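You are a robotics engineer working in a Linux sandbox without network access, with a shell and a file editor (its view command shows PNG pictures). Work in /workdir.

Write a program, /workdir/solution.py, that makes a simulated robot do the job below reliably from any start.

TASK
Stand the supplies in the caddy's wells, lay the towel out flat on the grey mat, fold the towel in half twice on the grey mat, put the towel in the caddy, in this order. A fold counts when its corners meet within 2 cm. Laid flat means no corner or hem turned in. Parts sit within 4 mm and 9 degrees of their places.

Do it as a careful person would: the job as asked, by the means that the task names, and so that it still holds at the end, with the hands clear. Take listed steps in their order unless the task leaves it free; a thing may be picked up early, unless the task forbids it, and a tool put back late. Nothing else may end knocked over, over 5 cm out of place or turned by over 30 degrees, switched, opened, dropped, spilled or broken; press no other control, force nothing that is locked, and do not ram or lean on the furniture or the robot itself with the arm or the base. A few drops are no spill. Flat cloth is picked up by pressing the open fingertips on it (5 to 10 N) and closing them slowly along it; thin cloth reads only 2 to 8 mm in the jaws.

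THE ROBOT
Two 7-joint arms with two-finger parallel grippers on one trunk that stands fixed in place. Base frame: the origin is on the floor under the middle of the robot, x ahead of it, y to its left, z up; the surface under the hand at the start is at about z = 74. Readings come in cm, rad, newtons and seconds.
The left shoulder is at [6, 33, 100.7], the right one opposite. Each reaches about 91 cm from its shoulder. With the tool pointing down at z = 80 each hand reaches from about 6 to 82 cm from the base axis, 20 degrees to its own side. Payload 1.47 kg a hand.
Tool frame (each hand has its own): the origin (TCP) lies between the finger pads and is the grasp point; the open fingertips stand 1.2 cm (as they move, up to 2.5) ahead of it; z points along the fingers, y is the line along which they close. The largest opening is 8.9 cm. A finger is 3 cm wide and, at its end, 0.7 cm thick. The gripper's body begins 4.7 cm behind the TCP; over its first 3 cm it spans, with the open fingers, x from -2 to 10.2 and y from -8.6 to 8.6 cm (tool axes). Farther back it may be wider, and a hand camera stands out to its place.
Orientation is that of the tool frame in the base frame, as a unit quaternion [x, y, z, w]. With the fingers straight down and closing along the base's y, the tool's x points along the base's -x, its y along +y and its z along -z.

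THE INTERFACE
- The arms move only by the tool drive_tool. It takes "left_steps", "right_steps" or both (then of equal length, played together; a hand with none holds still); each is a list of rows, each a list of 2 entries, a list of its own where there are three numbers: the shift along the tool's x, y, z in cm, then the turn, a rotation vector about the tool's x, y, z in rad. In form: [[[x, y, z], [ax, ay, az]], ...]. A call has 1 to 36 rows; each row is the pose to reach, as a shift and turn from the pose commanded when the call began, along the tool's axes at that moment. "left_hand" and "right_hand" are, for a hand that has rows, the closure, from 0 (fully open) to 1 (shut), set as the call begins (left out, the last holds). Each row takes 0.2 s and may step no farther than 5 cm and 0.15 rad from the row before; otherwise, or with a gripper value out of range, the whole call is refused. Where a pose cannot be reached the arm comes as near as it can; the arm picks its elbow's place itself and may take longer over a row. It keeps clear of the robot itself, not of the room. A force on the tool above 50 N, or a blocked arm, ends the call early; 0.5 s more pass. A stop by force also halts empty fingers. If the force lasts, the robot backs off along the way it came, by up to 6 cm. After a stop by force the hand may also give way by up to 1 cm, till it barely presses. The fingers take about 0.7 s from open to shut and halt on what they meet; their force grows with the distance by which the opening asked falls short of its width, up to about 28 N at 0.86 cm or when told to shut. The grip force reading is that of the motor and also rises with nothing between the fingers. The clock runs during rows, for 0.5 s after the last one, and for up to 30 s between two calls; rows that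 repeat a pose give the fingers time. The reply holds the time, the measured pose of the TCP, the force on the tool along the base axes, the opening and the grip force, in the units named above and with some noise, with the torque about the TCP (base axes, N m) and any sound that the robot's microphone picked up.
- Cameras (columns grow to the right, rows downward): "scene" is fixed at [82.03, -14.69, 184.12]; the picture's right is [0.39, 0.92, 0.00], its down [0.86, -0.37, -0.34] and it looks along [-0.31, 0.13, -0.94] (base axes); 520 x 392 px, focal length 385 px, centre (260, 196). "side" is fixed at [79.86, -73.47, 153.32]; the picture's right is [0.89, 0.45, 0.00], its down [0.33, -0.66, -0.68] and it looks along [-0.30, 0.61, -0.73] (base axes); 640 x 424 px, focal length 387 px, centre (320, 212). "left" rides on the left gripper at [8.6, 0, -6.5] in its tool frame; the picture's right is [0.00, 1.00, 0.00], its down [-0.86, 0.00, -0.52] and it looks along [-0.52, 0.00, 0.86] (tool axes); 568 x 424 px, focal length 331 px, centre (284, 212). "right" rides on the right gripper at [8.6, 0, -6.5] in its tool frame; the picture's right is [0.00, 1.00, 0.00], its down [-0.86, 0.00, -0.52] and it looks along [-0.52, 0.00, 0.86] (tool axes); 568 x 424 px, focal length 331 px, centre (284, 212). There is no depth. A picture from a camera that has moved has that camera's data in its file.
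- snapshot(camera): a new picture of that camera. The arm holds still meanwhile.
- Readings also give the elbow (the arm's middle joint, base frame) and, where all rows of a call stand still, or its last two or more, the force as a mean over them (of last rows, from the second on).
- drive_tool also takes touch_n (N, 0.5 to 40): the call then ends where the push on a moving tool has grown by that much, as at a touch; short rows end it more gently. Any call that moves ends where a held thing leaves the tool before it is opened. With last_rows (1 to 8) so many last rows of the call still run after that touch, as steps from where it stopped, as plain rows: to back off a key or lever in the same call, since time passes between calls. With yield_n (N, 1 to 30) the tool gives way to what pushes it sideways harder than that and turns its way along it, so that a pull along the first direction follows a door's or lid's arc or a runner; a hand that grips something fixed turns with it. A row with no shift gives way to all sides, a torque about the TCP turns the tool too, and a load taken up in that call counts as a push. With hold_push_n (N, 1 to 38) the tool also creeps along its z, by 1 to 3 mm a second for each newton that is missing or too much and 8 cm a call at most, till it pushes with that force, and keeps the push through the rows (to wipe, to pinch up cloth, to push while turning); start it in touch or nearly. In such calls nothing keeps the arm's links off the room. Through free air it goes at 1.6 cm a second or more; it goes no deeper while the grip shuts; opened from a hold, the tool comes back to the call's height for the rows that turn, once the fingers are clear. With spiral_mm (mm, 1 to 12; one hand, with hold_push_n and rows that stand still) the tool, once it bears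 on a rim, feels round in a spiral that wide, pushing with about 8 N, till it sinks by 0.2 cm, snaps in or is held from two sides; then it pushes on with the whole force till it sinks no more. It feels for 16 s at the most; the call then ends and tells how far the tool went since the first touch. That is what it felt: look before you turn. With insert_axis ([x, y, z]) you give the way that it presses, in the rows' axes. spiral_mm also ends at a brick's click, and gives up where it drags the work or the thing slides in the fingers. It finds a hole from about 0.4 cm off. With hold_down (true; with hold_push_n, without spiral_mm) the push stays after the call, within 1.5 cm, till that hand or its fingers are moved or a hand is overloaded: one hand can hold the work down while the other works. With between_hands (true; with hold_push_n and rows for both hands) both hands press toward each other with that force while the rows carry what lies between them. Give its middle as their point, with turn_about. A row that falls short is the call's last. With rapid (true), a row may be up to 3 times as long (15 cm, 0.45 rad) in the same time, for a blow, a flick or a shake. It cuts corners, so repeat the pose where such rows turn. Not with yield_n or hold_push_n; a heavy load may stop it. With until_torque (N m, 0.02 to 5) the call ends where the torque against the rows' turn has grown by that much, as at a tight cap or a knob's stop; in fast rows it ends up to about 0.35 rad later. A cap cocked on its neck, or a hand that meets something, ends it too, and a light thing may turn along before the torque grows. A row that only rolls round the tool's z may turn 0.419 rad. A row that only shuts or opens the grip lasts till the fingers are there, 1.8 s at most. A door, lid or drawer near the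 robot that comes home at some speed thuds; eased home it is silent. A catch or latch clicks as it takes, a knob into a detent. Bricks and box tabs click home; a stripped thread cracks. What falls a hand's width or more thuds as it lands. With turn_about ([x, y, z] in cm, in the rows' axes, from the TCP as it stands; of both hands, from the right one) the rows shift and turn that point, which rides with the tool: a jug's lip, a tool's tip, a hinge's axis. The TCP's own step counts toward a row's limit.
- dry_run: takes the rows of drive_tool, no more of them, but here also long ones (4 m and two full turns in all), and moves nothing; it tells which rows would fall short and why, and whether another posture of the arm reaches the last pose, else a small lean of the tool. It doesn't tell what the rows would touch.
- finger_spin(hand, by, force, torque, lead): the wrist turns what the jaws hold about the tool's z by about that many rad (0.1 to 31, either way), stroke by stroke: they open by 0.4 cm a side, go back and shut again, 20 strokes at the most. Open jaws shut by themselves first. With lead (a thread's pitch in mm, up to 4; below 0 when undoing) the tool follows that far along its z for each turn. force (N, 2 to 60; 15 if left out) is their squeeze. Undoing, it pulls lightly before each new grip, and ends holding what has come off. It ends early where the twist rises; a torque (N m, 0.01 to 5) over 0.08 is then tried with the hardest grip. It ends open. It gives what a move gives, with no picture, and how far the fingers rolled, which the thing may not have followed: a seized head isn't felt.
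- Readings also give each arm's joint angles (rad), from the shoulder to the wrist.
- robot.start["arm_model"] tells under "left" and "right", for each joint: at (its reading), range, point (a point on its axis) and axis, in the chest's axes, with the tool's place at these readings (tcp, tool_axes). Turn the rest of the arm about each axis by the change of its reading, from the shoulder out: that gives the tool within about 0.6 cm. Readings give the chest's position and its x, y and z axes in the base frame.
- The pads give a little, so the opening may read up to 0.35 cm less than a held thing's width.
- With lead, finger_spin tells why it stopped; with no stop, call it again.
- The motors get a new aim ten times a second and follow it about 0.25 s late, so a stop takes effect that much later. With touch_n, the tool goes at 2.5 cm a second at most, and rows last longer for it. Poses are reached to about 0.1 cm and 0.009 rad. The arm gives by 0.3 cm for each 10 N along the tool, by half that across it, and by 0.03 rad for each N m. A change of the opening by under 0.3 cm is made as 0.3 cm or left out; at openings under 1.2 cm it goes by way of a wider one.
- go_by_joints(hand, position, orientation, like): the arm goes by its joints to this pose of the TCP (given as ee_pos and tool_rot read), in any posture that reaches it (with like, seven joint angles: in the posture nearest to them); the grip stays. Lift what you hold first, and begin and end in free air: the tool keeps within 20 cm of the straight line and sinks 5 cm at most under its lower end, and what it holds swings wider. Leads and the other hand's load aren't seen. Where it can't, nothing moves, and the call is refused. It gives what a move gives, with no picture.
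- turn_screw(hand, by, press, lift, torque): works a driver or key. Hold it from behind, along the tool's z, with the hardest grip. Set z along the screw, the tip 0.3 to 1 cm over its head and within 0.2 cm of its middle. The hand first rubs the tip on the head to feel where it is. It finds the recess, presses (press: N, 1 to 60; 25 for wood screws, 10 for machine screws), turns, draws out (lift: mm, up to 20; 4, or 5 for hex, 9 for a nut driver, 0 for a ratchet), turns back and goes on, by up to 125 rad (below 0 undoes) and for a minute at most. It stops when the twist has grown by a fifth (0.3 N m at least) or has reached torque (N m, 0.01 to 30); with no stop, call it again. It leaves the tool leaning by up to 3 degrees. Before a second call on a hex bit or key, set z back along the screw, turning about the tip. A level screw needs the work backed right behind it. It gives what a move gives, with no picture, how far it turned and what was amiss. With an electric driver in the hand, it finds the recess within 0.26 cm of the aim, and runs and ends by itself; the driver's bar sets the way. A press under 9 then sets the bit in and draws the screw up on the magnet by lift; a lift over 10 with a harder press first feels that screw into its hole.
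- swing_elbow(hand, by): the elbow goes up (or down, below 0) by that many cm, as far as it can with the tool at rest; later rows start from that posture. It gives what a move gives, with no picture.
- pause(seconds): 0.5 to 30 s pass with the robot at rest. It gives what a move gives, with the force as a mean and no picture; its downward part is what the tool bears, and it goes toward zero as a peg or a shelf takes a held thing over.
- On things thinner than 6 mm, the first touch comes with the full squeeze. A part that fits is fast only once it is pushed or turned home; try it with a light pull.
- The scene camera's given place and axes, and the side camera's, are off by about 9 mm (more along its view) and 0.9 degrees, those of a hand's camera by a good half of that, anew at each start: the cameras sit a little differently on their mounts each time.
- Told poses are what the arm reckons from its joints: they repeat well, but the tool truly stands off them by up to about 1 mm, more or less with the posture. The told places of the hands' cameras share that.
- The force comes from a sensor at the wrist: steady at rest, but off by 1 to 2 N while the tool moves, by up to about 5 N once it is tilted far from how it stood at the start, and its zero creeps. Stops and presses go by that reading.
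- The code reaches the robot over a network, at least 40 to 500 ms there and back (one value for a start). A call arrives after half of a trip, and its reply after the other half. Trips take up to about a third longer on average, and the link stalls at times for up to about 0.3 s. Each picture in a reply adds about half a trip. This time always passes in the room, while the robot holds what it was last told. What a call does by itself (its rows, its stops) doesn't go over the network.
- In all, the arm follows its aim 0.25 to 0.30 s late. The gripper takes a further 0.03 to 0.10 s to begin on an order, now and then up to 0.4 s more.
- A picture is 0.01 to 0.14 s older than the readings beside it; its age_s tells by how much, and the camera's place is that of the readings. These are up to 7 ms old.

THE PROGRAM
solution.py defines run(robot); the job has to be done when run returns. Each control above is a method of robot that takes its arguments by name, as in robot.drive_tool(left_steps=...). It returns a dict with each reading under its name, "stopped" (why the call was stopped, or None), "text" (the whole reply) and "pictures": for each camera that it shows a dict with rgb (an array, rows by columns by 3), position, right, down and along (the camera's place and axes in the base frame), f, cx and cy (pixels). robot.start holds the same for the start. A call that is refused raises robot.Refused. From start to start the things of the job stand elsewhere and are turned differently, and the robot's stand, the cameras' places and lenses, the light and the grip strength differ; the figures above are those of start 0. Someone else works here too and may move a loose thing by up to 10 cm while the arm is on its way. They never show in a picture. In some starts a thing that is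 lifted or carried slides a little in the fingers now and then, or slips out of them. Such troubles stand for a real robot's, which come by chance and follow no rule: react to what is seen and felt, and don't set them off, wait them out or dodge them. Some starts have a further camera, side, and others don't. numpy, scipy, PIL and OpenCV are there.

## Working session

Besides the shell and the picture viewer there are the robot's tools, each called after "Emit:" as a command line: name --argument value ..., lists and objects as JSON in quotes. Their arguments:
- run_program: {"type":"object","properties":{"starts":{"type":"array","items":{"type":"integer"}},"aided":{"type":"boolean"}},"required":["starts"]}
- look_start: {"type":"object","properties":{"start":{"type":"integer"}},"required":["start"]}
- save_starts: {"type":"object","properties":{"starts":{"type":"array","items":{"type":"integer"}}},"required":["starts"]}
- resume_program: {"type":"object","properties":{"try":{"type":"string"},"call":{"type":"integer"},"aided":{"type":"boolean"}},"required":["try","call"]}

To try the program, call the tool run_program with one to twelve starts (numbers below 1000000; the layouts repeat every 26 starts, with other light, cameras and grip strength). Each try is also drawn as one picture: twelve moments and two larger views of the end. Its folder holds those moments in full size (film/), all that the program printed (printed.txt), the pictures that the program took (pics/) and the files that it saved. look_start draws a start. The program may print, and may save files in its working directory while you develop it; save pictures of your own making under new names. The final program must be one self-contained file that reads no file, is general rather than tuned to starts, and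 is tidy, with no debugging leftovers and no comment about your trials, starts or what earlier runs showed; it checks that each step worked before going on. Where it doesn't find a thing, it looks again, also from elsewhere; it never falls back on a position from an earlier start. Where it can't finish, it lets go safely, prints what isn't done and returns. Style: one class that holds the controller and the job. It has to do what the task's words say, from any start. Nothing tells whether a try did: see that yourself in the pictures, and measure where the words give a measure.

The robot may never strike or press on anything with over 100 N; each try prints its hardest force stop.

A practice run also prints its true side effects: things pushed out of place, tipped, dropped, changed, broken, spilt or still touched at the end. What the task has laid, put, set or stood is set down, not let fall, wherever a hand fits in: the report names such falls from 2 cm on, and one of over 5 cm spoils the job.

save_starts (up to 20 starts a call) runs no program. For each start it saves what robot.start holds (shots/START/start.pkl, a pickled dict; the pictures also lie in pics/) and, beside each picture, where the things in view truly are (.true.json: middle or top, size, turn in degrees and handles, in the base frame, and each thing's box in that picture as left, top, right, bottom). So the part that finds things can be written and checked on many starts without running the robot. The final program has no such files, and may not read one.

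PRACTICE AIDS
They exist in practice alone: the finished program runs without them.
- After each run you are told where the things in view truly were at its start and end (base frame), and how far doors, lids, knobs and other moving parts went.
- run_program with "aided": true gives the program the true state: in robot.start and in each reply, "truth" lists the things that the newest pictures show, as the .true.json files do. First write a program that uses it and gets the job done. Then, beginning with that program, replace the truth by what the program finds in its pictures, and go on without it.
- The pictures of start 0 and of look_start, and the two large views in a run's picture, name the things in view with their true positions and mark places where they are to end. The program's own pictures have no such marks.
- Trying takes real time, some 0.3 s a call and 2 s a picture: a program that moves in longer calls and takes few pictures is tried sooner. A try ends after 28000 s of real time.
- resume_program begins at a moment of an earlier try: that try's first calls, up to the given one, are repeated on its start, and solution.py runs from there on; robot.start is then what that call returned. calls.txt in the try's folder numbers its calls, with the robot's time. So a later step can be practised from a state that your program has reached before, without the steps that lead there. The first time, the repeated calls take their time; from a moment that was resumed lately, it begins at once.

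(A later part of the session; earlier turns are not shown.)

```bash
cd /workdir && cat src/e_spread.py
```

```text
    # ---------------------------------------------------------------- handling cloth

    def find_mat(self):
        """Finds the mat, and plans the towel's place on it within the reach of both hands."""
        self.mat = self.search(MAT, 0.15)
        if self.mat is None:
            raise RuntimeError("the grey mat was not found")
        self.main = self.nearer(self.mat.place)
        self.other = "left" if self.main == "right" else "right"
        self.side = 1 if self.other == "left" else -1
        self.mat.axes = spin(wrap(angle(self.mat.turn[:, 0]), np.pi / 2))[:2, :2] * [1, self.side]
        self.bed = np.clip([self.farthest(79) - 15, (6 - self.farthest(86)) / 3], [-8.3, 0], [-2, 1.7])
        aside = ramp(abs(self.mat.place[1]), 28, 44)    # there one arm has to keep from under the other
        self.line = Record(first=self.on_mat(min(8 * aside - 17, self.farthest(81, 17)), 13 + 4 * aside),
                           along=self.way(*heading(-0.79 - 0.14 * aside)), out=self.way(*heading(0.78 - 0.14 * aside)))

    def farthest(self, radius, y=19):
        """How far out along its side of the mat the farther hand gets within that radius."""
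        x, y = (self.on_mat(0, y) - SHOULDER[self.other][:2]) @ self.mat.axes
        return np.sqrt(max(radius ** 2 - y ** 2, 0)) - x

    def way(self, x, y):
        """A direction on the mat: x away from the robot, y toward the farther hand's side."""
        return self.mat.axes @ [x, y]

    def on_mat(self, x, y):
        return self.mat.place[:2] + self.way(x, y)

    def outline(self, pic, height=0.3, limit=22):
        """The towel's outline at that height, and which of its points are real edges.

        Blue that lies more than limit past the caddy's middle is not the towel's.
        """
        teal = cv2.erode((self.likeness(pic, "teal") > 0.5).astype(np.uint8), np.ones((5, 5), np.uint8))
        self.foreign = self.ground(pic, 5 * np.argwhere(teal[::5, ::5])[:, ::-1], 2)
        mask = (self.likeness(pic, "blue") > 0.5).astype(np.uint8)
        uv = np.argwhere(mask)
        mask[tuple(uv.T)] = (self.ground(pic, uv[:, ::-1], 0) - self.caddy.place[:2]) @ self.caddy.turn[:2, 1] < limit
        mask = cv2.morphologyEx(mask, cv2.MORPH_CLOSE, np.ones((5, 5), np.uint8))
        uv = max(cv2.findContours(mask, cv2.RETR_EXTERNAL, cv2.CHAIN_APPROX_NONE)[0],
                 key=cv2.contourArea, default=np.zeros((1, 1, 2), int))[:, 0]
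        blind = cv2.dilate(pic.hidden.astype(np.uint8), np.ones((5, 5), np.uint8), borderValue=1)
        points = self.ground(pic, uv, height)
        return Record(points=points, real=blind[uv[:, 1], uv[:, 0]] == 0,
                      area=cv2.contourArea(points.astype(np.float32)))

    def room(self, points):
        """How far these places are from the caddy and from other cloth."""
        outside = abs((points - self.caddy.place[:2]) @ self.caddy.turn[:2, :2]) - [12.5, 13.75]
        return np.minimum(norm(np.maximum(outside, 0)), norm(points[:, None] - self.foreign).min(1, initial=99))

    def is_free(self, pose, opening):
        """Whether open fingers in that pose keep off the caddy and other cloth."""
        fingers = np.vstack([box((-1.5, 0, 1.5), np.linspace(-1, 1, 7) * (opening / 2 + thick), (z,))
                             for thick, z in ((0.8, 0), (2.1, -2.8))])
        return self.room((pose[:3] + fingers @ attitude(pose[3], pose[4:]).T)[:, :2]).min() > 0.7

    def survey(self, first, size=50):
        """The towel's whole outline, looked for at that place first."""
        for xy in (first, self.on_mat(0, 0), self.in_caddy(28, -5), self.in_caddy(0, 0), self.on_mat(25, -20 * self.side)):
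            for distance in (size, size + 7, size + 14):
                hand = self.main if norm(xy[:2] - self.mat.place[:2]) < 30 else self.nearer(xy)
                self.use(hand)
                seen = self.outline(self.look(hand, xy, distance, -self.bearing(hand, xy), 0.4))
                if seen.area < 70:
                    break
                if seen.real.all() or distance > size + 10:
                    return seen.points
                xy = (seen.points.min(0) + seen.points.max(0)) / 2
        raise RuntimeError("the towel was not found")

    def spot_corner(self, hand, corner, outward, radius=4.0, height=0.3):
        """The corner near that place that juts out that way, as the hand's camera sees it now."""
        seen = self.outline(self.picture(hand), height)
        near = seen.points[seen.real & (norm(seen.points - corner) < radius)]
        tip = near[np.argmax(near @ outward)] if len(near) else None
        return tip if tip is not None and norm(tip - corner) < radius - 0.3 else None

    def pinch_pose(self, hand, middle, inward, opening, tilt):
        """The pose in which open fingertips touch down across a hem; it leans along the hem if it must."""
        yaw = self.easy(hand, middle, angle(inward) + np.pi / 2, np.pi)
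        along = across(inward) * np.sign(across(inward) @ heading(self.bearing(hand, middle)))
        pose = self.reach(hand, spot(middle, 2, yaw, inward * tilt), along)
        if norm(pose[4:]) > 0.8:
            pose = self.reach(hand, spot(middle, 2, yaw, inward * tilt))
        dip = abs(attitude(yaw, pose[4:])[2])
        return spot(middle + along * min(1.05, 2.8 * dip[0]), 0.3 + 1.5 * dip[0] + (opening / 2 + 0.7) * dip[1],
                    yaw, pose[4:])

    @staticmethod
    def above(pose, height):
        """The pose drawn back along the fingers to that much higher."""
        fingers = attitude(0, pose[4:])[:, 2]
        return pose + np.r_[fingers / min(fingers[2], -0.7) * height * [1, 1, 0], 0, 0, 0] + UP * height

    def has_cloth(self, *hands):
        return all(0.14 < self.opening(hand) < 3.5 for hand in hands)

    def pinch(self, hand, pose, opening, sweep=None):
        """Presses the open fingertips on the cloth, shuts them and lifts them a little.

        With a sweep, the hand follows the outer finger inward, which scoops up all layers of an edge.
        """
        self.go(hand, *[self.above(pose, height) for height in (2.5, 1, 0.5)], opening=opening, touch_n=8)
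        self.hold([hand], 5, hold_push_n=7)
        if sweep is None:
            self.hold([hand], 2, 0, hold_push_n=7)
        else:
            shift = np.r_[0.2 * opening * sweep, 0]
            for share in (0.7, 0.4, 0):
                row = [(shift @ self.axes(hand)).tolist(), [0, 0, 0]]
                self.drive({hand: [row] * 3}, opening * share, hold_push_n=7)
            pose = pose + np.r_[3 * shift, 0, 0, 0]
        self.go(hand, self.above(pose, 2), step=2)
        return self.has_cloth(hand)

    def aim(self, hand, corner, offset, inward, along, opening, tilt):
        """A pinch at that offset from a corner, or as little farther in as leaves the fingers free."""
        for extra in np.arange(0, 7, 0.5):
            for bite in (offset + extra * along, offset + extra * unit(inward + along)):
                pose = self.pinch_pose(hand, corner + bite, inward, opening, tilt)
                if self.is_free(pose, opening):
                    self.bites[hand] = bite
                    return pose
        return None

    def take_corner(self, hand, corner, inward, along=np.zeros(2), inset=1.0, opening=4.0, tilt=0.1,
                    aside=1.6, radius=4.0, sweep=False):
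        """Pinches a corner after a close look: across the tip, or across a hem that runs along."""
        for more in (0, 0.6, 1.2):
            style = aside * along + (inset + more) * inward, inward, along, opening + more, tilt
            pose = self.aim(hand, corner, *style)
            if pose is None or not self.hover(hand, self.above(pose, 7), opening + more):
                return False
            corner = self.spot_corner(hand, corner, -unit(inward + along), radius)
            pose = None if corner is None else self.aim(hand, corner, *style)
            if pose is None:
                return False
            if self.pinch(hand, pose, opening + more, inward if sweep else None):
                return True
        return False

    def take_tip(self, hand, points, tip):
        """Pinches a tip of the outline; a hand that has to lean shuts across its lean."""
        inward = unit(points[norm(points - tip) < 6].mean(0) - tip)
        if norm(self.reach(hand, spot(tip, 2, 0))[4:]) < 0.05:
            return self.take_corner(hand, tip, inward, radius=7)
        hems = sorted((heading(angle(inward) + half) for half in (np.pi / 4, -np.pi / 4)),
                      key=lambda hem: abs(hem @ heading(self.bearing(hand, tip))))
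        return self.take_corner(hand, tip, *hems, radius=7)

    def take_edge(self, ends, **style):
        """Pinches both ends of a hem, given the other hand's end first, with the towel beyond it."""
        along = unit(ends[1] - ends[0])
        inward = across(along) * self.side
        return (self.take_corner(self.other, ends[0], inward, along, **style)
                and self.take_corner(self.main, ends[1], inward, -along, **style))

    def carry(self, ways, step=3.5, settle=0):
        """Moves hands that hold the towel; tells whether they still do."""
        return self.move(ways, step, settle) and self.has_cloth(*ways)

    def carry_both(self, *pairs, **pace):
        return self.carry(dict(zip((self.other, self.main), zip(*pairs))), **pace)

    def release(self, *hands, opening=3.0):
        self.hold(hands, 2, opening)
        self.move({hand: [self.above(self.pose(hand), 3), self.pose(hand) + UP * 10] for hand in hands}, step=3)

    def drop_towel(self):
        """Lets down on the mat whatever the hands hold of the towel."""
        for hand in (self.other, self.main):
            if hand not in self.parked and self.now[hand + "_grip_force"] > 5:
                pose = self.pose(hand)
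                if self.has_cloth(hand) and pose[2] > 5:
                    goal = self.on_mat(-12, 12 if hand == self.other else -12)
                    self.go(hand, spot(goal, pose[2], pose[3]), spot(goal, 4, pose[3]), step=3.5)
                self.release(hand)

    def stretch(self, pair, most):
        """Draws the hands apart, with poses pair(width), until the cloth pulls; gives that width, or 0."""
        slack = None
        for width in np.arange(min(self.gap(), most - 4), most, 1.2):
            self.move(dict(zip((self.other, self.main), zip(pair(width)))), step=2, settle=1)
            line = unit(self.tcp("right") - self.tcp("left"))
            pull = np.subtract(self.now["left_ft_force"], self.now["right_ft_force"]) @ line / 2
            slack = min(pull, 0.8) if slack is None else slack
            if pull > slack + 1.2:
                return (width - 0.7 * ramp(pull - slack, 2, 4)) * self.has_cloth(*HANDS)
        return 0

    def gap(self):
        return norm(self.pose("left")[:3] - self.pose("right")[:3])

    # ---------------------------------------------------------------- spreading the towel

    def take_heap(self, points):
        """The main hand takes the towel by a tip that juts out, or else by its middle."""
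        main, middle = self.main, points.mean(0)
        free = points[self.room(points) > 2]
        self.use(main)
        if np.ptp(np.vstack([free, middle]), axis=0).max() < 4 or self.floor(middle):
            aim = self.reach(main, spot(middle, 2, self.bearing(main, middle) + np.pi))
            return self.hover(main, aim + UP * 12, 5) and self.pinch(main, aim, 5)
        handy = unit(self.mat.place[:2] - middle) * min(norm(self.mat.place[:2] - middle) / 50, 0.5)
        merit = (norm(free - middle) - np.maximum(norm(free - SHOULDER[main][:2]) - 76, 0)
                 + (free - middle) @ (handy + self.random.normal(0, 0.1, 2)))
        return self.take_tip(main, points, free[np.argmax(merit)])

    def lay_long(self):
        """Hangs the towel from the main hand and draws it down in a line across the mat."""
        main, pose, first, along = self.main, self.pose(self.main), self.line.first, self.line.along
        yaw = self.easy(main, first, angle(along) + np.pi / 2, np.pi)
        far = max(run for run in range(30, 59) if run == 30 or norm(first + along * run - SHOULDER[main][:2]) < 82)
        up = [spot(pose, 14, pose[3]), spot((pose[:2] + self.on_mat(12, 0)) / 2, 38, pose[3]), spot(first + along * far, 54, yaw)]
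        down = [spot(first + along * run, height, yaw) for run, height in ((far, 51), (min(far, 48), 45), (21, 21), (2, 4), (0, 2))]
        if not self.carry({main: up}, settle=8) or not self.carry({main: down}):
            return False
        self.release(main)
        return True

    def find_diagonal(self, points):
        """Takes the towel by two opposite corners: whatever hangs lowest from a hand is a corner."""
        first, along = self.line.first, self.line.along
        held = self.take_heap(points)
        for _ in range(3):
            if not held or not self.lay_long():
                return False
            points = self.survey(first + along * 24, 58)
            tip = points[np.argmax(norm(points - first))]
            end = points[np.argmax(norm(points - tip))]
            held = self.take_tip(self.main, points, tip)
            if held and norm(tip - end) > 46:
                return self.take_tip(self.other, points, end)
        return False

    def hem_line(self, pic, start, end):
        """How clearly a hem shows between two corners; one under another flap doesn't."""
        marks = start + np.linspace(0.25, 0.85, 25)[:, None, None] * (end - start)
        marks = marks + np.linspace(-1.2, 1.2, 17)[:, None] * across(unit(end - start))
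        lines = np.nan_to_num(self.sample(pic, "crease", (marks - pic.position[:2]) / (pic.position[2] - 0.7)))
        return np.percentile(lines.max(1), 20)

    def find_long_hem(self):
        """Lays the towel, held by its diagonal, as two triangles; takes and lays the top one's long hem."""
        main, other, first, along, out = self.main, self.other, self.line.first, self.line.along, self.line.out
        yaws, width = [self.pose(hand)[3] for hand in (other, main)], self.gap() - 2

        def pair(width, off=21, height=30):
            return [spot(first + out * off + along * run, height, yaw) for run, yaw in zip((0, width), yaws)]

        width = self.carry_both(pair(width, 2, 14), pair(width)) and self.stretch(pair, 52)
        legs = (21, 26), (11, 13), (-1, 3), (-3, 1.5)
        if not width or not self.carry_both(*[pair(width - 1, *leg) for leg in legs], step=3):
            return False
        self.release(main)
        pic, held = self.look(main, first + along * 25 + out * 12, 44, lean=0.4), self.pose(other)[:2]
        points = self.outline(pic).points
        flaps = -99 * ((points - held) @ out < 10)
        far, near = (points[np.argmax(points @ (out + share * along) + flaps)] for share in (0.6, -0.6))
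        end = points[np.argmax(points @ (along - 0.3 * out))]
        far_line = self.hem_line(pic, held, far) * (max(30, norm(far - end) - 2) < norm(far - held) < 44)
        near_line = self.hem_line(pic, end, near) * (max(33, norm(near - held) + 3) < norm(near - end) < 44)
        if near_line > max(far_line, 2 * (far_line > 0)) and norm(near - SHOULDER[other][:2]) < 85:
            if not self.take_tip(main, points, end):
                return False
            self.release(other)
            return self.take_tip(other, points, near) and self.lay(False)
        return far_line > 0 and self.take_tip(main, points, far) and self.lay(False, True)

    def lay(self, toward, steep=False):
        """Hangs the towel from the long hem that the hands hold, and lays it across the mat."""
        hands, (x, y) = (self.other, self.main), self.bed + self.drift * toward
        far = self.farthest(86, y + 18.7) - x
        starts, width = [self.pose(hand) for hand in hands], self.gap() - 3
        square = angle(self.way(1, 0)) + np.pi / 2
        yaws = [pose[3] + wrap(square - pose[3], np.pi) * (not steep) for pose in starts]

        def pair(width, ahead=3 if toward else -12 - x, height=36):
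            return [spot(self.on_mat(x + ahead, y + 18.7 - run), height, yaw) for run, yaw in zip((0, width), yaws)]

        if toward or not steep:
            lift = [[spot(pose, 12, pose[3]) for pose in starts]]
        else:
            over, slack = self.on_mat(-10, y - 8), starts[1] + 0.08 * (starts[0] - starts[1])
            high = np.sqrt(max(width ** 2 - norm(over - starts[0][:2]) ** 2, 100))
            lift = [[starts[0], spot(slack, 8, yaws[1])], [starts[0], spot(over, high + 2, yaws[1])],
                    [starts[0] + UP * 18, spot(over, high + 20, yaws[1])]]
        width = self.carry_both(*lift, pair(width)) and self.stretch(pair, 42)
        first = min(far, 22) if toward else -25.5 - x
        legs = (((first, 31), (first - 9, 24), (0, 12), (-10, 3), (-14, 1.2)) if toward else
                ((first, 32), (first + 10, 25), (min(far, first + 37), 4)))
        if not (width and self.carry_both(pair(width - 0.7, first, 34), step=3, settle=4)
                and self.carry_both(*[pair(width - 0.7, *leg) for leg in legs], step=3)):
            return False
        if toward:
            self.hold(hands, 2, 3.5)
            back = np.r_[self.way(-5, 0), 0, 0, 0, 0]
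            lows = [spot(pose, 0.9 + 1.5 * np.sin(norm(pose[4:])), pose[3], pose[4:]) for pose in map(self.pose, hands)]
            self.move({hand: [low, low + back, low + back + UP * 10] for hand, low in zip(hands, lows)}, step=2)
        else:
            self.release(*hands)
        return True

    def measure(self, points):
        """An outline as four corners (near ones first, the other hand's first) and its faults."""
        local = (points - self.mat.place[:2]) @ self.mat.axes
        order = [np.argmax(local @ way) for way in ((-1, 1), (-1, -1), (1, -1), (1, 1))]
        corners, bows, fills = points[order], [], []
        contour = points.astype(np.float32)
        for k, corner in enumerate(corners):
            along = unit(corners[k - 3] - corner + 1e-6)
            marks = corner + np.linspace(0.1, 0.9, 17)[:, None] * (corners[k - 3] - corner)
            bows.append(max(abs(cv2.pointPolygonTest(contour, mark.tolist(), True)) for mark in marks))
            ring = points[abs(norm(points - corner) - 3) < 0.3] - corner
            fills.append(np.ptp(wrap(np.arctan2(ring[:, 1], ring[:, 0]) - angle(along))) if len(ring) else np.pi)
        return Record(corners=corners, sides=norm(np.roll(corners, -1, 0) - corners), bows=np.array(bows),
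                      angles=np.degrees(fills), area=cv2.contourArea(contour), local=local[order])

    def is_flat(self, shape):
        return (shape.area > 1190 and (abs(shape.sides - [39.6, 31.3, 39.6, 31.3]) < 1.4).all()
                and shape.bows.max() < 1.3 and shape.angles.max() < 112)

    def is_in_bed(self, shape):
        return ((abs(shape.local) < [25, 22.5]).all()
                and shape.local[3, 0] < max(self.farthest(84, shape.local[3, 1]), self.bed[0] + 16.5))

    def has_near_hem(self, shape):
        return (33 < shape.sides[0] < 43 and shape.bows[0] < 6 and shape.area > 900
                and shape.local[:2, 0].min() > -25.8 and norm(shape.corners[0] - SHOULDER[self.other][:2]) < 84)

    def spread(self, xy):
        """Works on the towel, last seen at that place, until it lies flat in its place; gives its shape.

        The hem that trails in a lay comes out straight, so laying toward and away take turns.
        """
        toward, lays = False, 0
        while self.rounds > 0:
            self.rounds -= 1
            points, xy = self.survey(xy), self.on_mat(*self.bed)
            shape = self.measure(points)
            flat = self.is_flat(shape)
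            if flat and self.is_in_bed(shape):
                return shape
            if flat and toward:
                self.drift = np.clip(self.drift + 0.6 * (self.bed - shape.local.mean(0)), -2, 2)
            if lays < 6 and self.has_near_hem(shape):
                toward = flat or not toward
                held = self.take_edge(shape.corners[:2], inset=0.9, opening=3.4)
                laid, lays = held and self.lay(toward), lays + (1 if held else 4)
            else:
                toward, lays = False, 0
                laid = self.find_diagonal(points) and self.find_long_hem()
            if not laid:
                self.drop_towel()
        raise RuntimeError("the towel did not come right")
```

```bash
cd /workdir && cat src/f_fold.py dev/hooks.py dev/tell.py dev/run_job.py
```

```text
    # ---------------------------------------------------------------- folding and stowing

    def swing(self, ends, height, low, outwards):
        """Leads held hems over in an arc to (corner, offset) each; looks at the corners on the way."""
        starts = {hand: self.pose(hand) for hand in ends}

        def arc(hand, legs):
            goal = np.add(*ends[hand])
            floor = low + 1.2 * norm(self.reach(hand, spot(goal, 2, 0))[4:])
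            return [spot(starts[hand][:2] + (goal - starts[hand][:2]) * share, max(height * rise, floor), starts[hand][3])
                    for share, rise in legs]

        if not self.carry({hand: arc(hand, ((0.1, 0.55), (0.3, 0.95), (0.5, 1), (0.7, 0.9), (0.7, 0.9))) for hand in ends}, 2.5):
            return False
        for hand, outward in zip(ends, outwards):
            corner = self.spot_corner(hand, ends[hand][0], outward, 3)
            ends[hand] = ends[hand][0] if corner is None else corner, ends[hand][1]
        if not self.carry({hand: arc(hand, ((0.9, 0.55), (1, 0), (1, 0))) for hand in ends}, 2.5):
            return False
        self.release(*ends)
        return True

    def fold_once(self, flat):
        """Both hands lay the near hem on the far one.

        The top layer goes a little to the left, as the outer one takes the longer way in the next fold.
        """
        if not self.take_edge(flat.corners[:2], inset=0.8, opening=3.0):
            return False
        along = unit(flat.corners[2] - flat.corners[3])
        ahead, ends = across(along) * self.side, {}
        for hand, corner in ((self.other, flat.corners[3]), (self.main, flat.corners[2])):
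            bite, tab = self.bites[hand], 0.45 if hand == "left" else 0.9
            ends[hand] = corner, (bite @ along - 0.7 * self.side) * along - (bite @ ahead + tab) * ahead
        return self.swing(ends, 7, 2, (unit(ahead - along), unit(ahead + along)))

    def far_side(self, shape):
        """A folded shape's far corners, right and left, and its directions to the left and ahead."""
        near, far = shape.corners[:2][::-self.side], shape.corners[2:][::self.side]
        left = unit(near[1] - near[0] + far[1] - far[0])
        return *far, left, -across(left)

    def fold_again(self, strip):
        """One hand lays the strip's right end on its left end."""
        first, last, left, ahead = self.far_side(strip)
        self.use(self.main)
        if not self.take_corner(self.main, first, left, -ahead, inset=0.8, opening=3.2, tilt=0.15, aside=6, sweep=True):
            return False
        bite = self.bites[self.main]
        offset = (bite @ ahead + 0.6) * ahead - (1.6 * bite @ left + 1.6) * left
        return self.swing({self.main: (last, offset)}, 10, 2.5, [unit(ahead + left)])

    def folded(self, shape, length, width):
        """Looks at the towel where that shape lay; gives its new shape if it has that size, else None."""
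        shape = self.measure(self.survey(shape.corners.mean(0), 22 + 0.6 * length))
        excess = shape.sides - [length, width, length, width]
        return shape if -2 < excess.min() and excess.max() < 1.4 and shape.bows.max() < 1.6 else None

    def fold(self, flat):
        """Folds the towel in half twice; gives the stack's shape, or None."""
        strip = self.fold_once(flat) and self.folded(flat, 40.2, 15.6)
        return strip and self.fold_again(strip) and self.folded(strip, 20.3, 16)

    def take_stack(self, hand, corner, inward):
        """Gathers all four corners: the fingertips stand on the mat at both sides of them, and shut."""
        yaw, side = self.easy(hand, corner, angle(inward)), across(inward)
        for width in (8.2, 7.4, 6.6, 5.8):
            if not self.hover(hand, spot(corner + 2.5 * inward, 7, yaw), WIDE):
                break
            seen = self.outline(self.picture(hand), 1.0)
            near = seen.points[seen.real & (norm(seen.points - corner) < 9)]
            if len(near) < 20:
                break
            near = near[np.argsort(near @ inward)]
            low, high = np.minimum.accumulate(near @ side), np.maximum.accumulate(near @ side)
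            k = np.searchsorted(high - low, width) - 1
            corner = near[0]
            grip = self.reach(hand, spot(inward * (near[k] @ inward - 1.5) + side * (low[k] + high[k]) / 2, 0, yaw))
            grip[2] = abs(attitude(yaw, grip[4:])[2, :2]) @ [1.5, 5] - 1.25
            self.go(hand, grip + UP * 4, grip + UP * 1.5, grip + UP * 0.3, touch_n=5)
            self.hold([hand], 3, hold_push_n=4)
            if self.pose(hand)[2] > grip[2] + 0.55:
                continue
            for opening in (7.5, 6, 4, 0):
                self.hold([hand], 2, opening, hold_push_n=4)
            self.go(hand, grip + UP * 4, spot(grip[:2] + 4 * inward, 7, yaw), step=2)
            if self.has_cloth(hand) and not self.shows_cloth(hand, corner + np.linspace(1.5, 3, 4)[:, None] * inward):
                return True
            self.go(hand, grip + UP * 3, step=2)
            self.release(hand, opening=self.opening(hand) + 2.5)
        return False

    def shows_cloth(self, hand, points):
        pic = self.picture(hand)
        return np.nan_to_num(self.sample(pic, "blue", (points - pic.position[:2]) / pic.position[2])).mean() > 0.5

    def stow(self, stack):
        """Hangs the stack from its corners, turns it a quarter and draws it down into the bin."""
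        _, corner, left, ahead = self.far_side(stack)
        self.look_at_caddy()
        hand, inward = self.nearer(corner + [0, 7]), -unit(left + ahead)
        self.use(hand)
        if not self.take_stack(hand, corner, inward):
            return False
        yaw = self.pose(hand)[3]
        turned = yaw + wrap(angle(self.caddy.turn[:, 0]) - angle(ahead) - np.pi / 2)

        def over_bin(run, height):
            return spot(self.in_caddy(8.3 - 0.79 * run, BIN_Y - 6 + 0.61 * run), height, turned)

        up = spot(corner + 20 * inward, 22, yaw), spot(corner + 24 * inward, 30, yaw)
        if not self.carry({hand: [*up, over_bin(20, 31)]}, 3, settle=4):
            return False
        pic = self.picture(hand)
        pic.hidden |= cv2.dilate((self.likeness(pic, "blue") > 0.3).astype(np.uint8), np.ones((9, 9), np.uint8)) > 0
        self.follow_caddy([pic])
        down = over_bin(20, 28), over_bin(20, 24), over_bin(14, 18), over_bin(3, 3.5), over_bin(0, 1)
        if not self.carry({hand: down}, 2):
            return False
        for opening in (2.5, 3.7):
            self.hold([hand], 2, opening)
        self.release(hand, opening=4.8)
        return self.lies_in_bin(self.look_at_caddy())

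    def lies_in_bin(self, pic):
        seen = self.outline(pic, 2, 8.5)
        local = (seen.points - self.in_caddy(0, BIN_Y)[:2]) @ self.caddy.turn[:2, :2]
        return 200 < seen.area < 400 and (abs(local) < [13.5, 11.5]).all()

    # ---------------------------------------------------------------- the job

    def stow_towel(self):
        """Spreads, folds and stows the towel; begins anew when one of these goes wrong."""
        self.find_mat()
        xy = self.in_caddy(28, -5)
        while True:
            self.done = 1
            flat = self.spread(xy)
            self.done = 2
            stack = self.fold(flat)
            self.done += bool(stack)
            if stack and self.stow(stack):
                return
            self.drop_towel()
            xy = self.on_mat(*self.bed)

    def run(self):
        try:
            self.prepare()
            self.stand_supplies()
            self.stow_towel()
            for name in self.empty_wells(self.look_at_caddy()):
                print(f"Not done: the {name} no longer shows in its well.")
        except (RuntimeError, self.robot.Refused) as trouble:
            print(f"Not done: {', '.join(STEPS[self.done:])} ({trouble}).")
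            self.let_go()
        for hand in HANDS:
            self.park(hand)


def run(robot):
    Job(robot).run()


import pickle, time, traceback
np.set_printoptions(precision=2, suppress=True, linewidth=220)
_log = open('log.txt', 'w', buffering=1)
def log(*a): print(*a, file=_log)
def _short(v):
    if isinstance(v, Record):
        if hasattr(v, 'rgb'): return 'pic'
        return '{' + ' '.join(f'{k}={_short(x)}' for k, x in vars(v).items() if k not in ('parts', 'hull')) + '}'
    if isinstance(v, np.ndarray):
        if v.shape == (3, 3): return f'(yaw{np.degrees(angle(v[:,0])):.0f} z{v[:,2]})'
        return str(v) if v.size < 13 else f'array{v.shape}'
    if isinstance(v, (list, tuple)): return '[' + ','.join(_short(x) for x in v[:5]) + ']'
    if isinstance(v, float): return f'{v:.2f}'
    return str(v)[:40]
class TimeUp(Exception): pass
class Dev(Job):
    cap = 1e9
    def __init__(s, robot):
        s.truth = {}; s.n = 0; s.t0 = time.time(); s.depth = 0; s.notes = []
        super().__init__(robot); s.note(robot.start)
        snap = robot.snapshot
        class R:
            Refused = robot.Refused; start = robot.start
            def __getattr__(_, k): return getattr(robot, k)
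            def snapshot(_, camera):
                rep = snap(camera=camera); s.note(rep)
                tag = '/'.join([f.name for f in traceback.extract_stack() if f.name not in ('picture', 'look', 'snapshot', 'w', '<listcomp>', '<genexpr>')][-2:])
                pic = dict(rep['pictures'][camera]); pic['rgb'] = cv2.imencode('.png', pic['rgb'])[1]
                pickle.dump(dict(pic=pic, cam=camera, truth=s.truth, tag=tag, mounts=s.mounts, read={k: v for k, v in s.now.items() if k not in ('pictures', 'truth')}), open(f'snap{s.n:03d}_{camera}.pkl', 'wb'))
                log(' ' * s.depth, 'SNAP', s.n, camera, tag, f'wall={time.time()-s.t0:.0f}', s.tow() if s.mat is not None else ''); s.n += 1
                return rep
        s.robot = R()
    def tow(s):
        t = s.truth.get('towel')
        return '' if not t else f"{(np.array(t['own_corners'])-np.r_[s.mat.place[:2],74]).ravel().round(1)} {t['lies_open']}"
    def note(s, rep):
        for t in rep.get('truth', []) or []: s.truth[t['name']] = t
    def drive(s, steps, opening=None, **kw):
        if s.now['t'] > s.cap: raise TimeUp()
        ok = super().drive(steps, opening, **kw); s.note(s.now)
        for h in steps: log(' ' * s.depth, f'drive {h[0]} n={len(steps[h])} t={s.now["t"]:.0f} o={_short(opening)}>{s.opening(h)}', s.pose(h), 'F', np.array(s.now[h + '_ft_force']), 'q', np.array(s.now[h + '_joint angles']).round(1), *kw, (s.now['stopped'] or '')[:110])
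        if s.now['stopped'] and 'limit' in s.now['stopped']: s.notes.append('FORCE')
        return ok
    def move(s, ways, *a, **kw):
        ok = super().move(ways, *a, **kw)
        if not ok and not s.now['stopped']: log('SHORT', {h: w[-1] for h, w in ways.items()}, [l for l in s.now['text'].split('\n') if 'reach' in l]); s.notes.append('short')
        return ok
def trace(*names):
    for name in names:
        def wrapit(f, name):
            def w(s, *a, **kw):
                log(' ' * s.depth + '>' + name, *[_short(x) for x in a if not (isinstance(x, Record) and hasattr(x, 'parts'))]); s.depth += 1
                try: r = f(s, *a, **kw)
                finally: s.depth -= 1
                t = s.truth.get(a[0]) if a and isinstance(a[0], str) else None
                log(' ' * s.depth + '<' + name, _short(r), *(['TRUE', t['centre'], t['yaw'], t['tilt']] if t else []))
                return r
            return w
        if hasattr(Dev, name): setattr(Dev, name, wrapit(getattr(Dev, name), name))
trace('take_heap','lay_long','hem_line','hover','take_stack','shows_cloth','folded','shows_seated','lies_in_bin','find_diagonal','find_long_hem','lay','measure','spot_corner','pinch','take_corner','stretch','drop_towel','spread','fold_once','fold_again','stow','set_mount', 'search', 'locate', 'fit', 'examine', 'hunt', 'plan', 'pick', 'put', 'looks_seated', 'stand_supply', 'go_by_joints', 'let_go')

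def quick(j):
    """calibrate, find caddy and mat"""
    j.prepare(); j.find_caddy(); j.find_mat(); log('BED',j.bed)
def side_snap(j):
    j.robot.snapshot(camera='side' if 'side' in j.robot.start['pictures'] else 'scene')
def C4(j): return np.array(j.truth['towel']['own_corners'])-TABLE
def rel(j):
    C=C4(j); o=j.order; D=C[o]-np.r_[C[o[0],:2],0]
    return ' '.join(f'{x:.1f},{y:.1f}' for x,y,z in D[1:])+f' z{C[:,2].max():.1f} R{norm(C[:,None,:2]-C[:,:2]).max():.1f}'
def say(*a): print(*a,end=' ',flush=True)
def after(j,name,f):
    g=getattr(j,name)
    def w(*a,**k):
        r=g(*a,**k); f(r,*a,**k); return r
    setattr(j,name,w)
def tell(j):
    aided='truth' in j.robot.start
    op=lambda: f"{100*j.truth['towel']['lies_open']:.0f}" if aided else ''
    after(j,'stand_supplies',lambda r: say(f'sup t={j.now["t"]:.0f}'))
    after(j,'empty_wells',lambda r,p: r and say('EMPTY',r))
    after(j,'lay_long',lambda r,*a: say('L' if r else 'L!'))
    after(j,'take_corner',lambda r,h,*a,**k: r or say('c!'+h[0]))
    after(j,'stretch',lambda r,*a: r or say('w0'))
    after(j,'hem_line',lambda r,*a: say(f'h{r:.0f}'))
    after(j,'lay',lambda r,toward,steep=False: say(('T' if toward else 'S' if steep else 'A')+('' if r else '!')))
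    after(j,'is_flat',lambda r,s: say(op()+('f' if r else 'n')))
    after(j,'drop_towel',lambda r: say(f'DROP{j.now["t"]:.0f}'))
    def flat(r,xy):
        if r:
            say(f't={j.now["t"]:.0f}',(r.local.mean(0)-j.bed).round(1))
            if aided:
                C=C4(j); idx=[np.argmin(norm(C[:,:2]-c)) for c in r.corners]
                R,Lf=([1,2],[0,3]) if j.side>0 else ([0,3],[1,2])
                j.order=[idx[Lf[1]],idx[Lf[0]],idx[R[0]],idx[R[1]]]
    after(j,'spread',flat)
    def folded(r,shape,length,width):
        if aided:
            C,o=C4(j),j.order
            say('\n f1 '+' '.join('%.1f,%.1f'%tuple((C[o[a]]-C[o[b]])[:2]) for a,b in ((1,0),(2,3))) if length>30 else '| f2 '+rel(j))
        say('ok' if r else 'BAD')
    after(j,'folded',folded)
    after(j,'shows_cloth',lambda r,h,p: say(f'left{int(r)} o{j.opening(h)}'))
    after(j,'pinch',lambda r,h,p,o,sw=None: sw is None or say(f'o{j.opening(h)}'))
    after(j,'take_stack',lambda r,*a: say('G' if r else 'G!'))
    def inbin(r,pic):
        seen=j.outline(pic,2,8.5); local=(seen.points-j.in_caddy(0,BIN_Y)[:2])@j.caddy.turn[:2,:2]
        say('\n bin',r,rel(j) if aided else '',f'a{seen.area:.0f}',local.min(0).round(1),local.max(0).round(1),f't={j.now["t"]:.0f}\n')
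    after(j,'lies_in_bin',inbin)
def run(robot):
    j=Dev(robot); tell(j); j.cap=1050
    try:
        j.prepare(); j.stand_supplies(); j.stow_towel(); side_snap(j); j.empty_wells(j.look_at_caddy())
        if j.now['t']<760:
            j.find_mat=lambda: None; j.stow_towel(); side_snap(j)
    except TimeUp: say('TIME')
    except RuntimeError as e: say('ERR',e)
    print({n:j.notes.count(n) for n in set(j.notes)})
```

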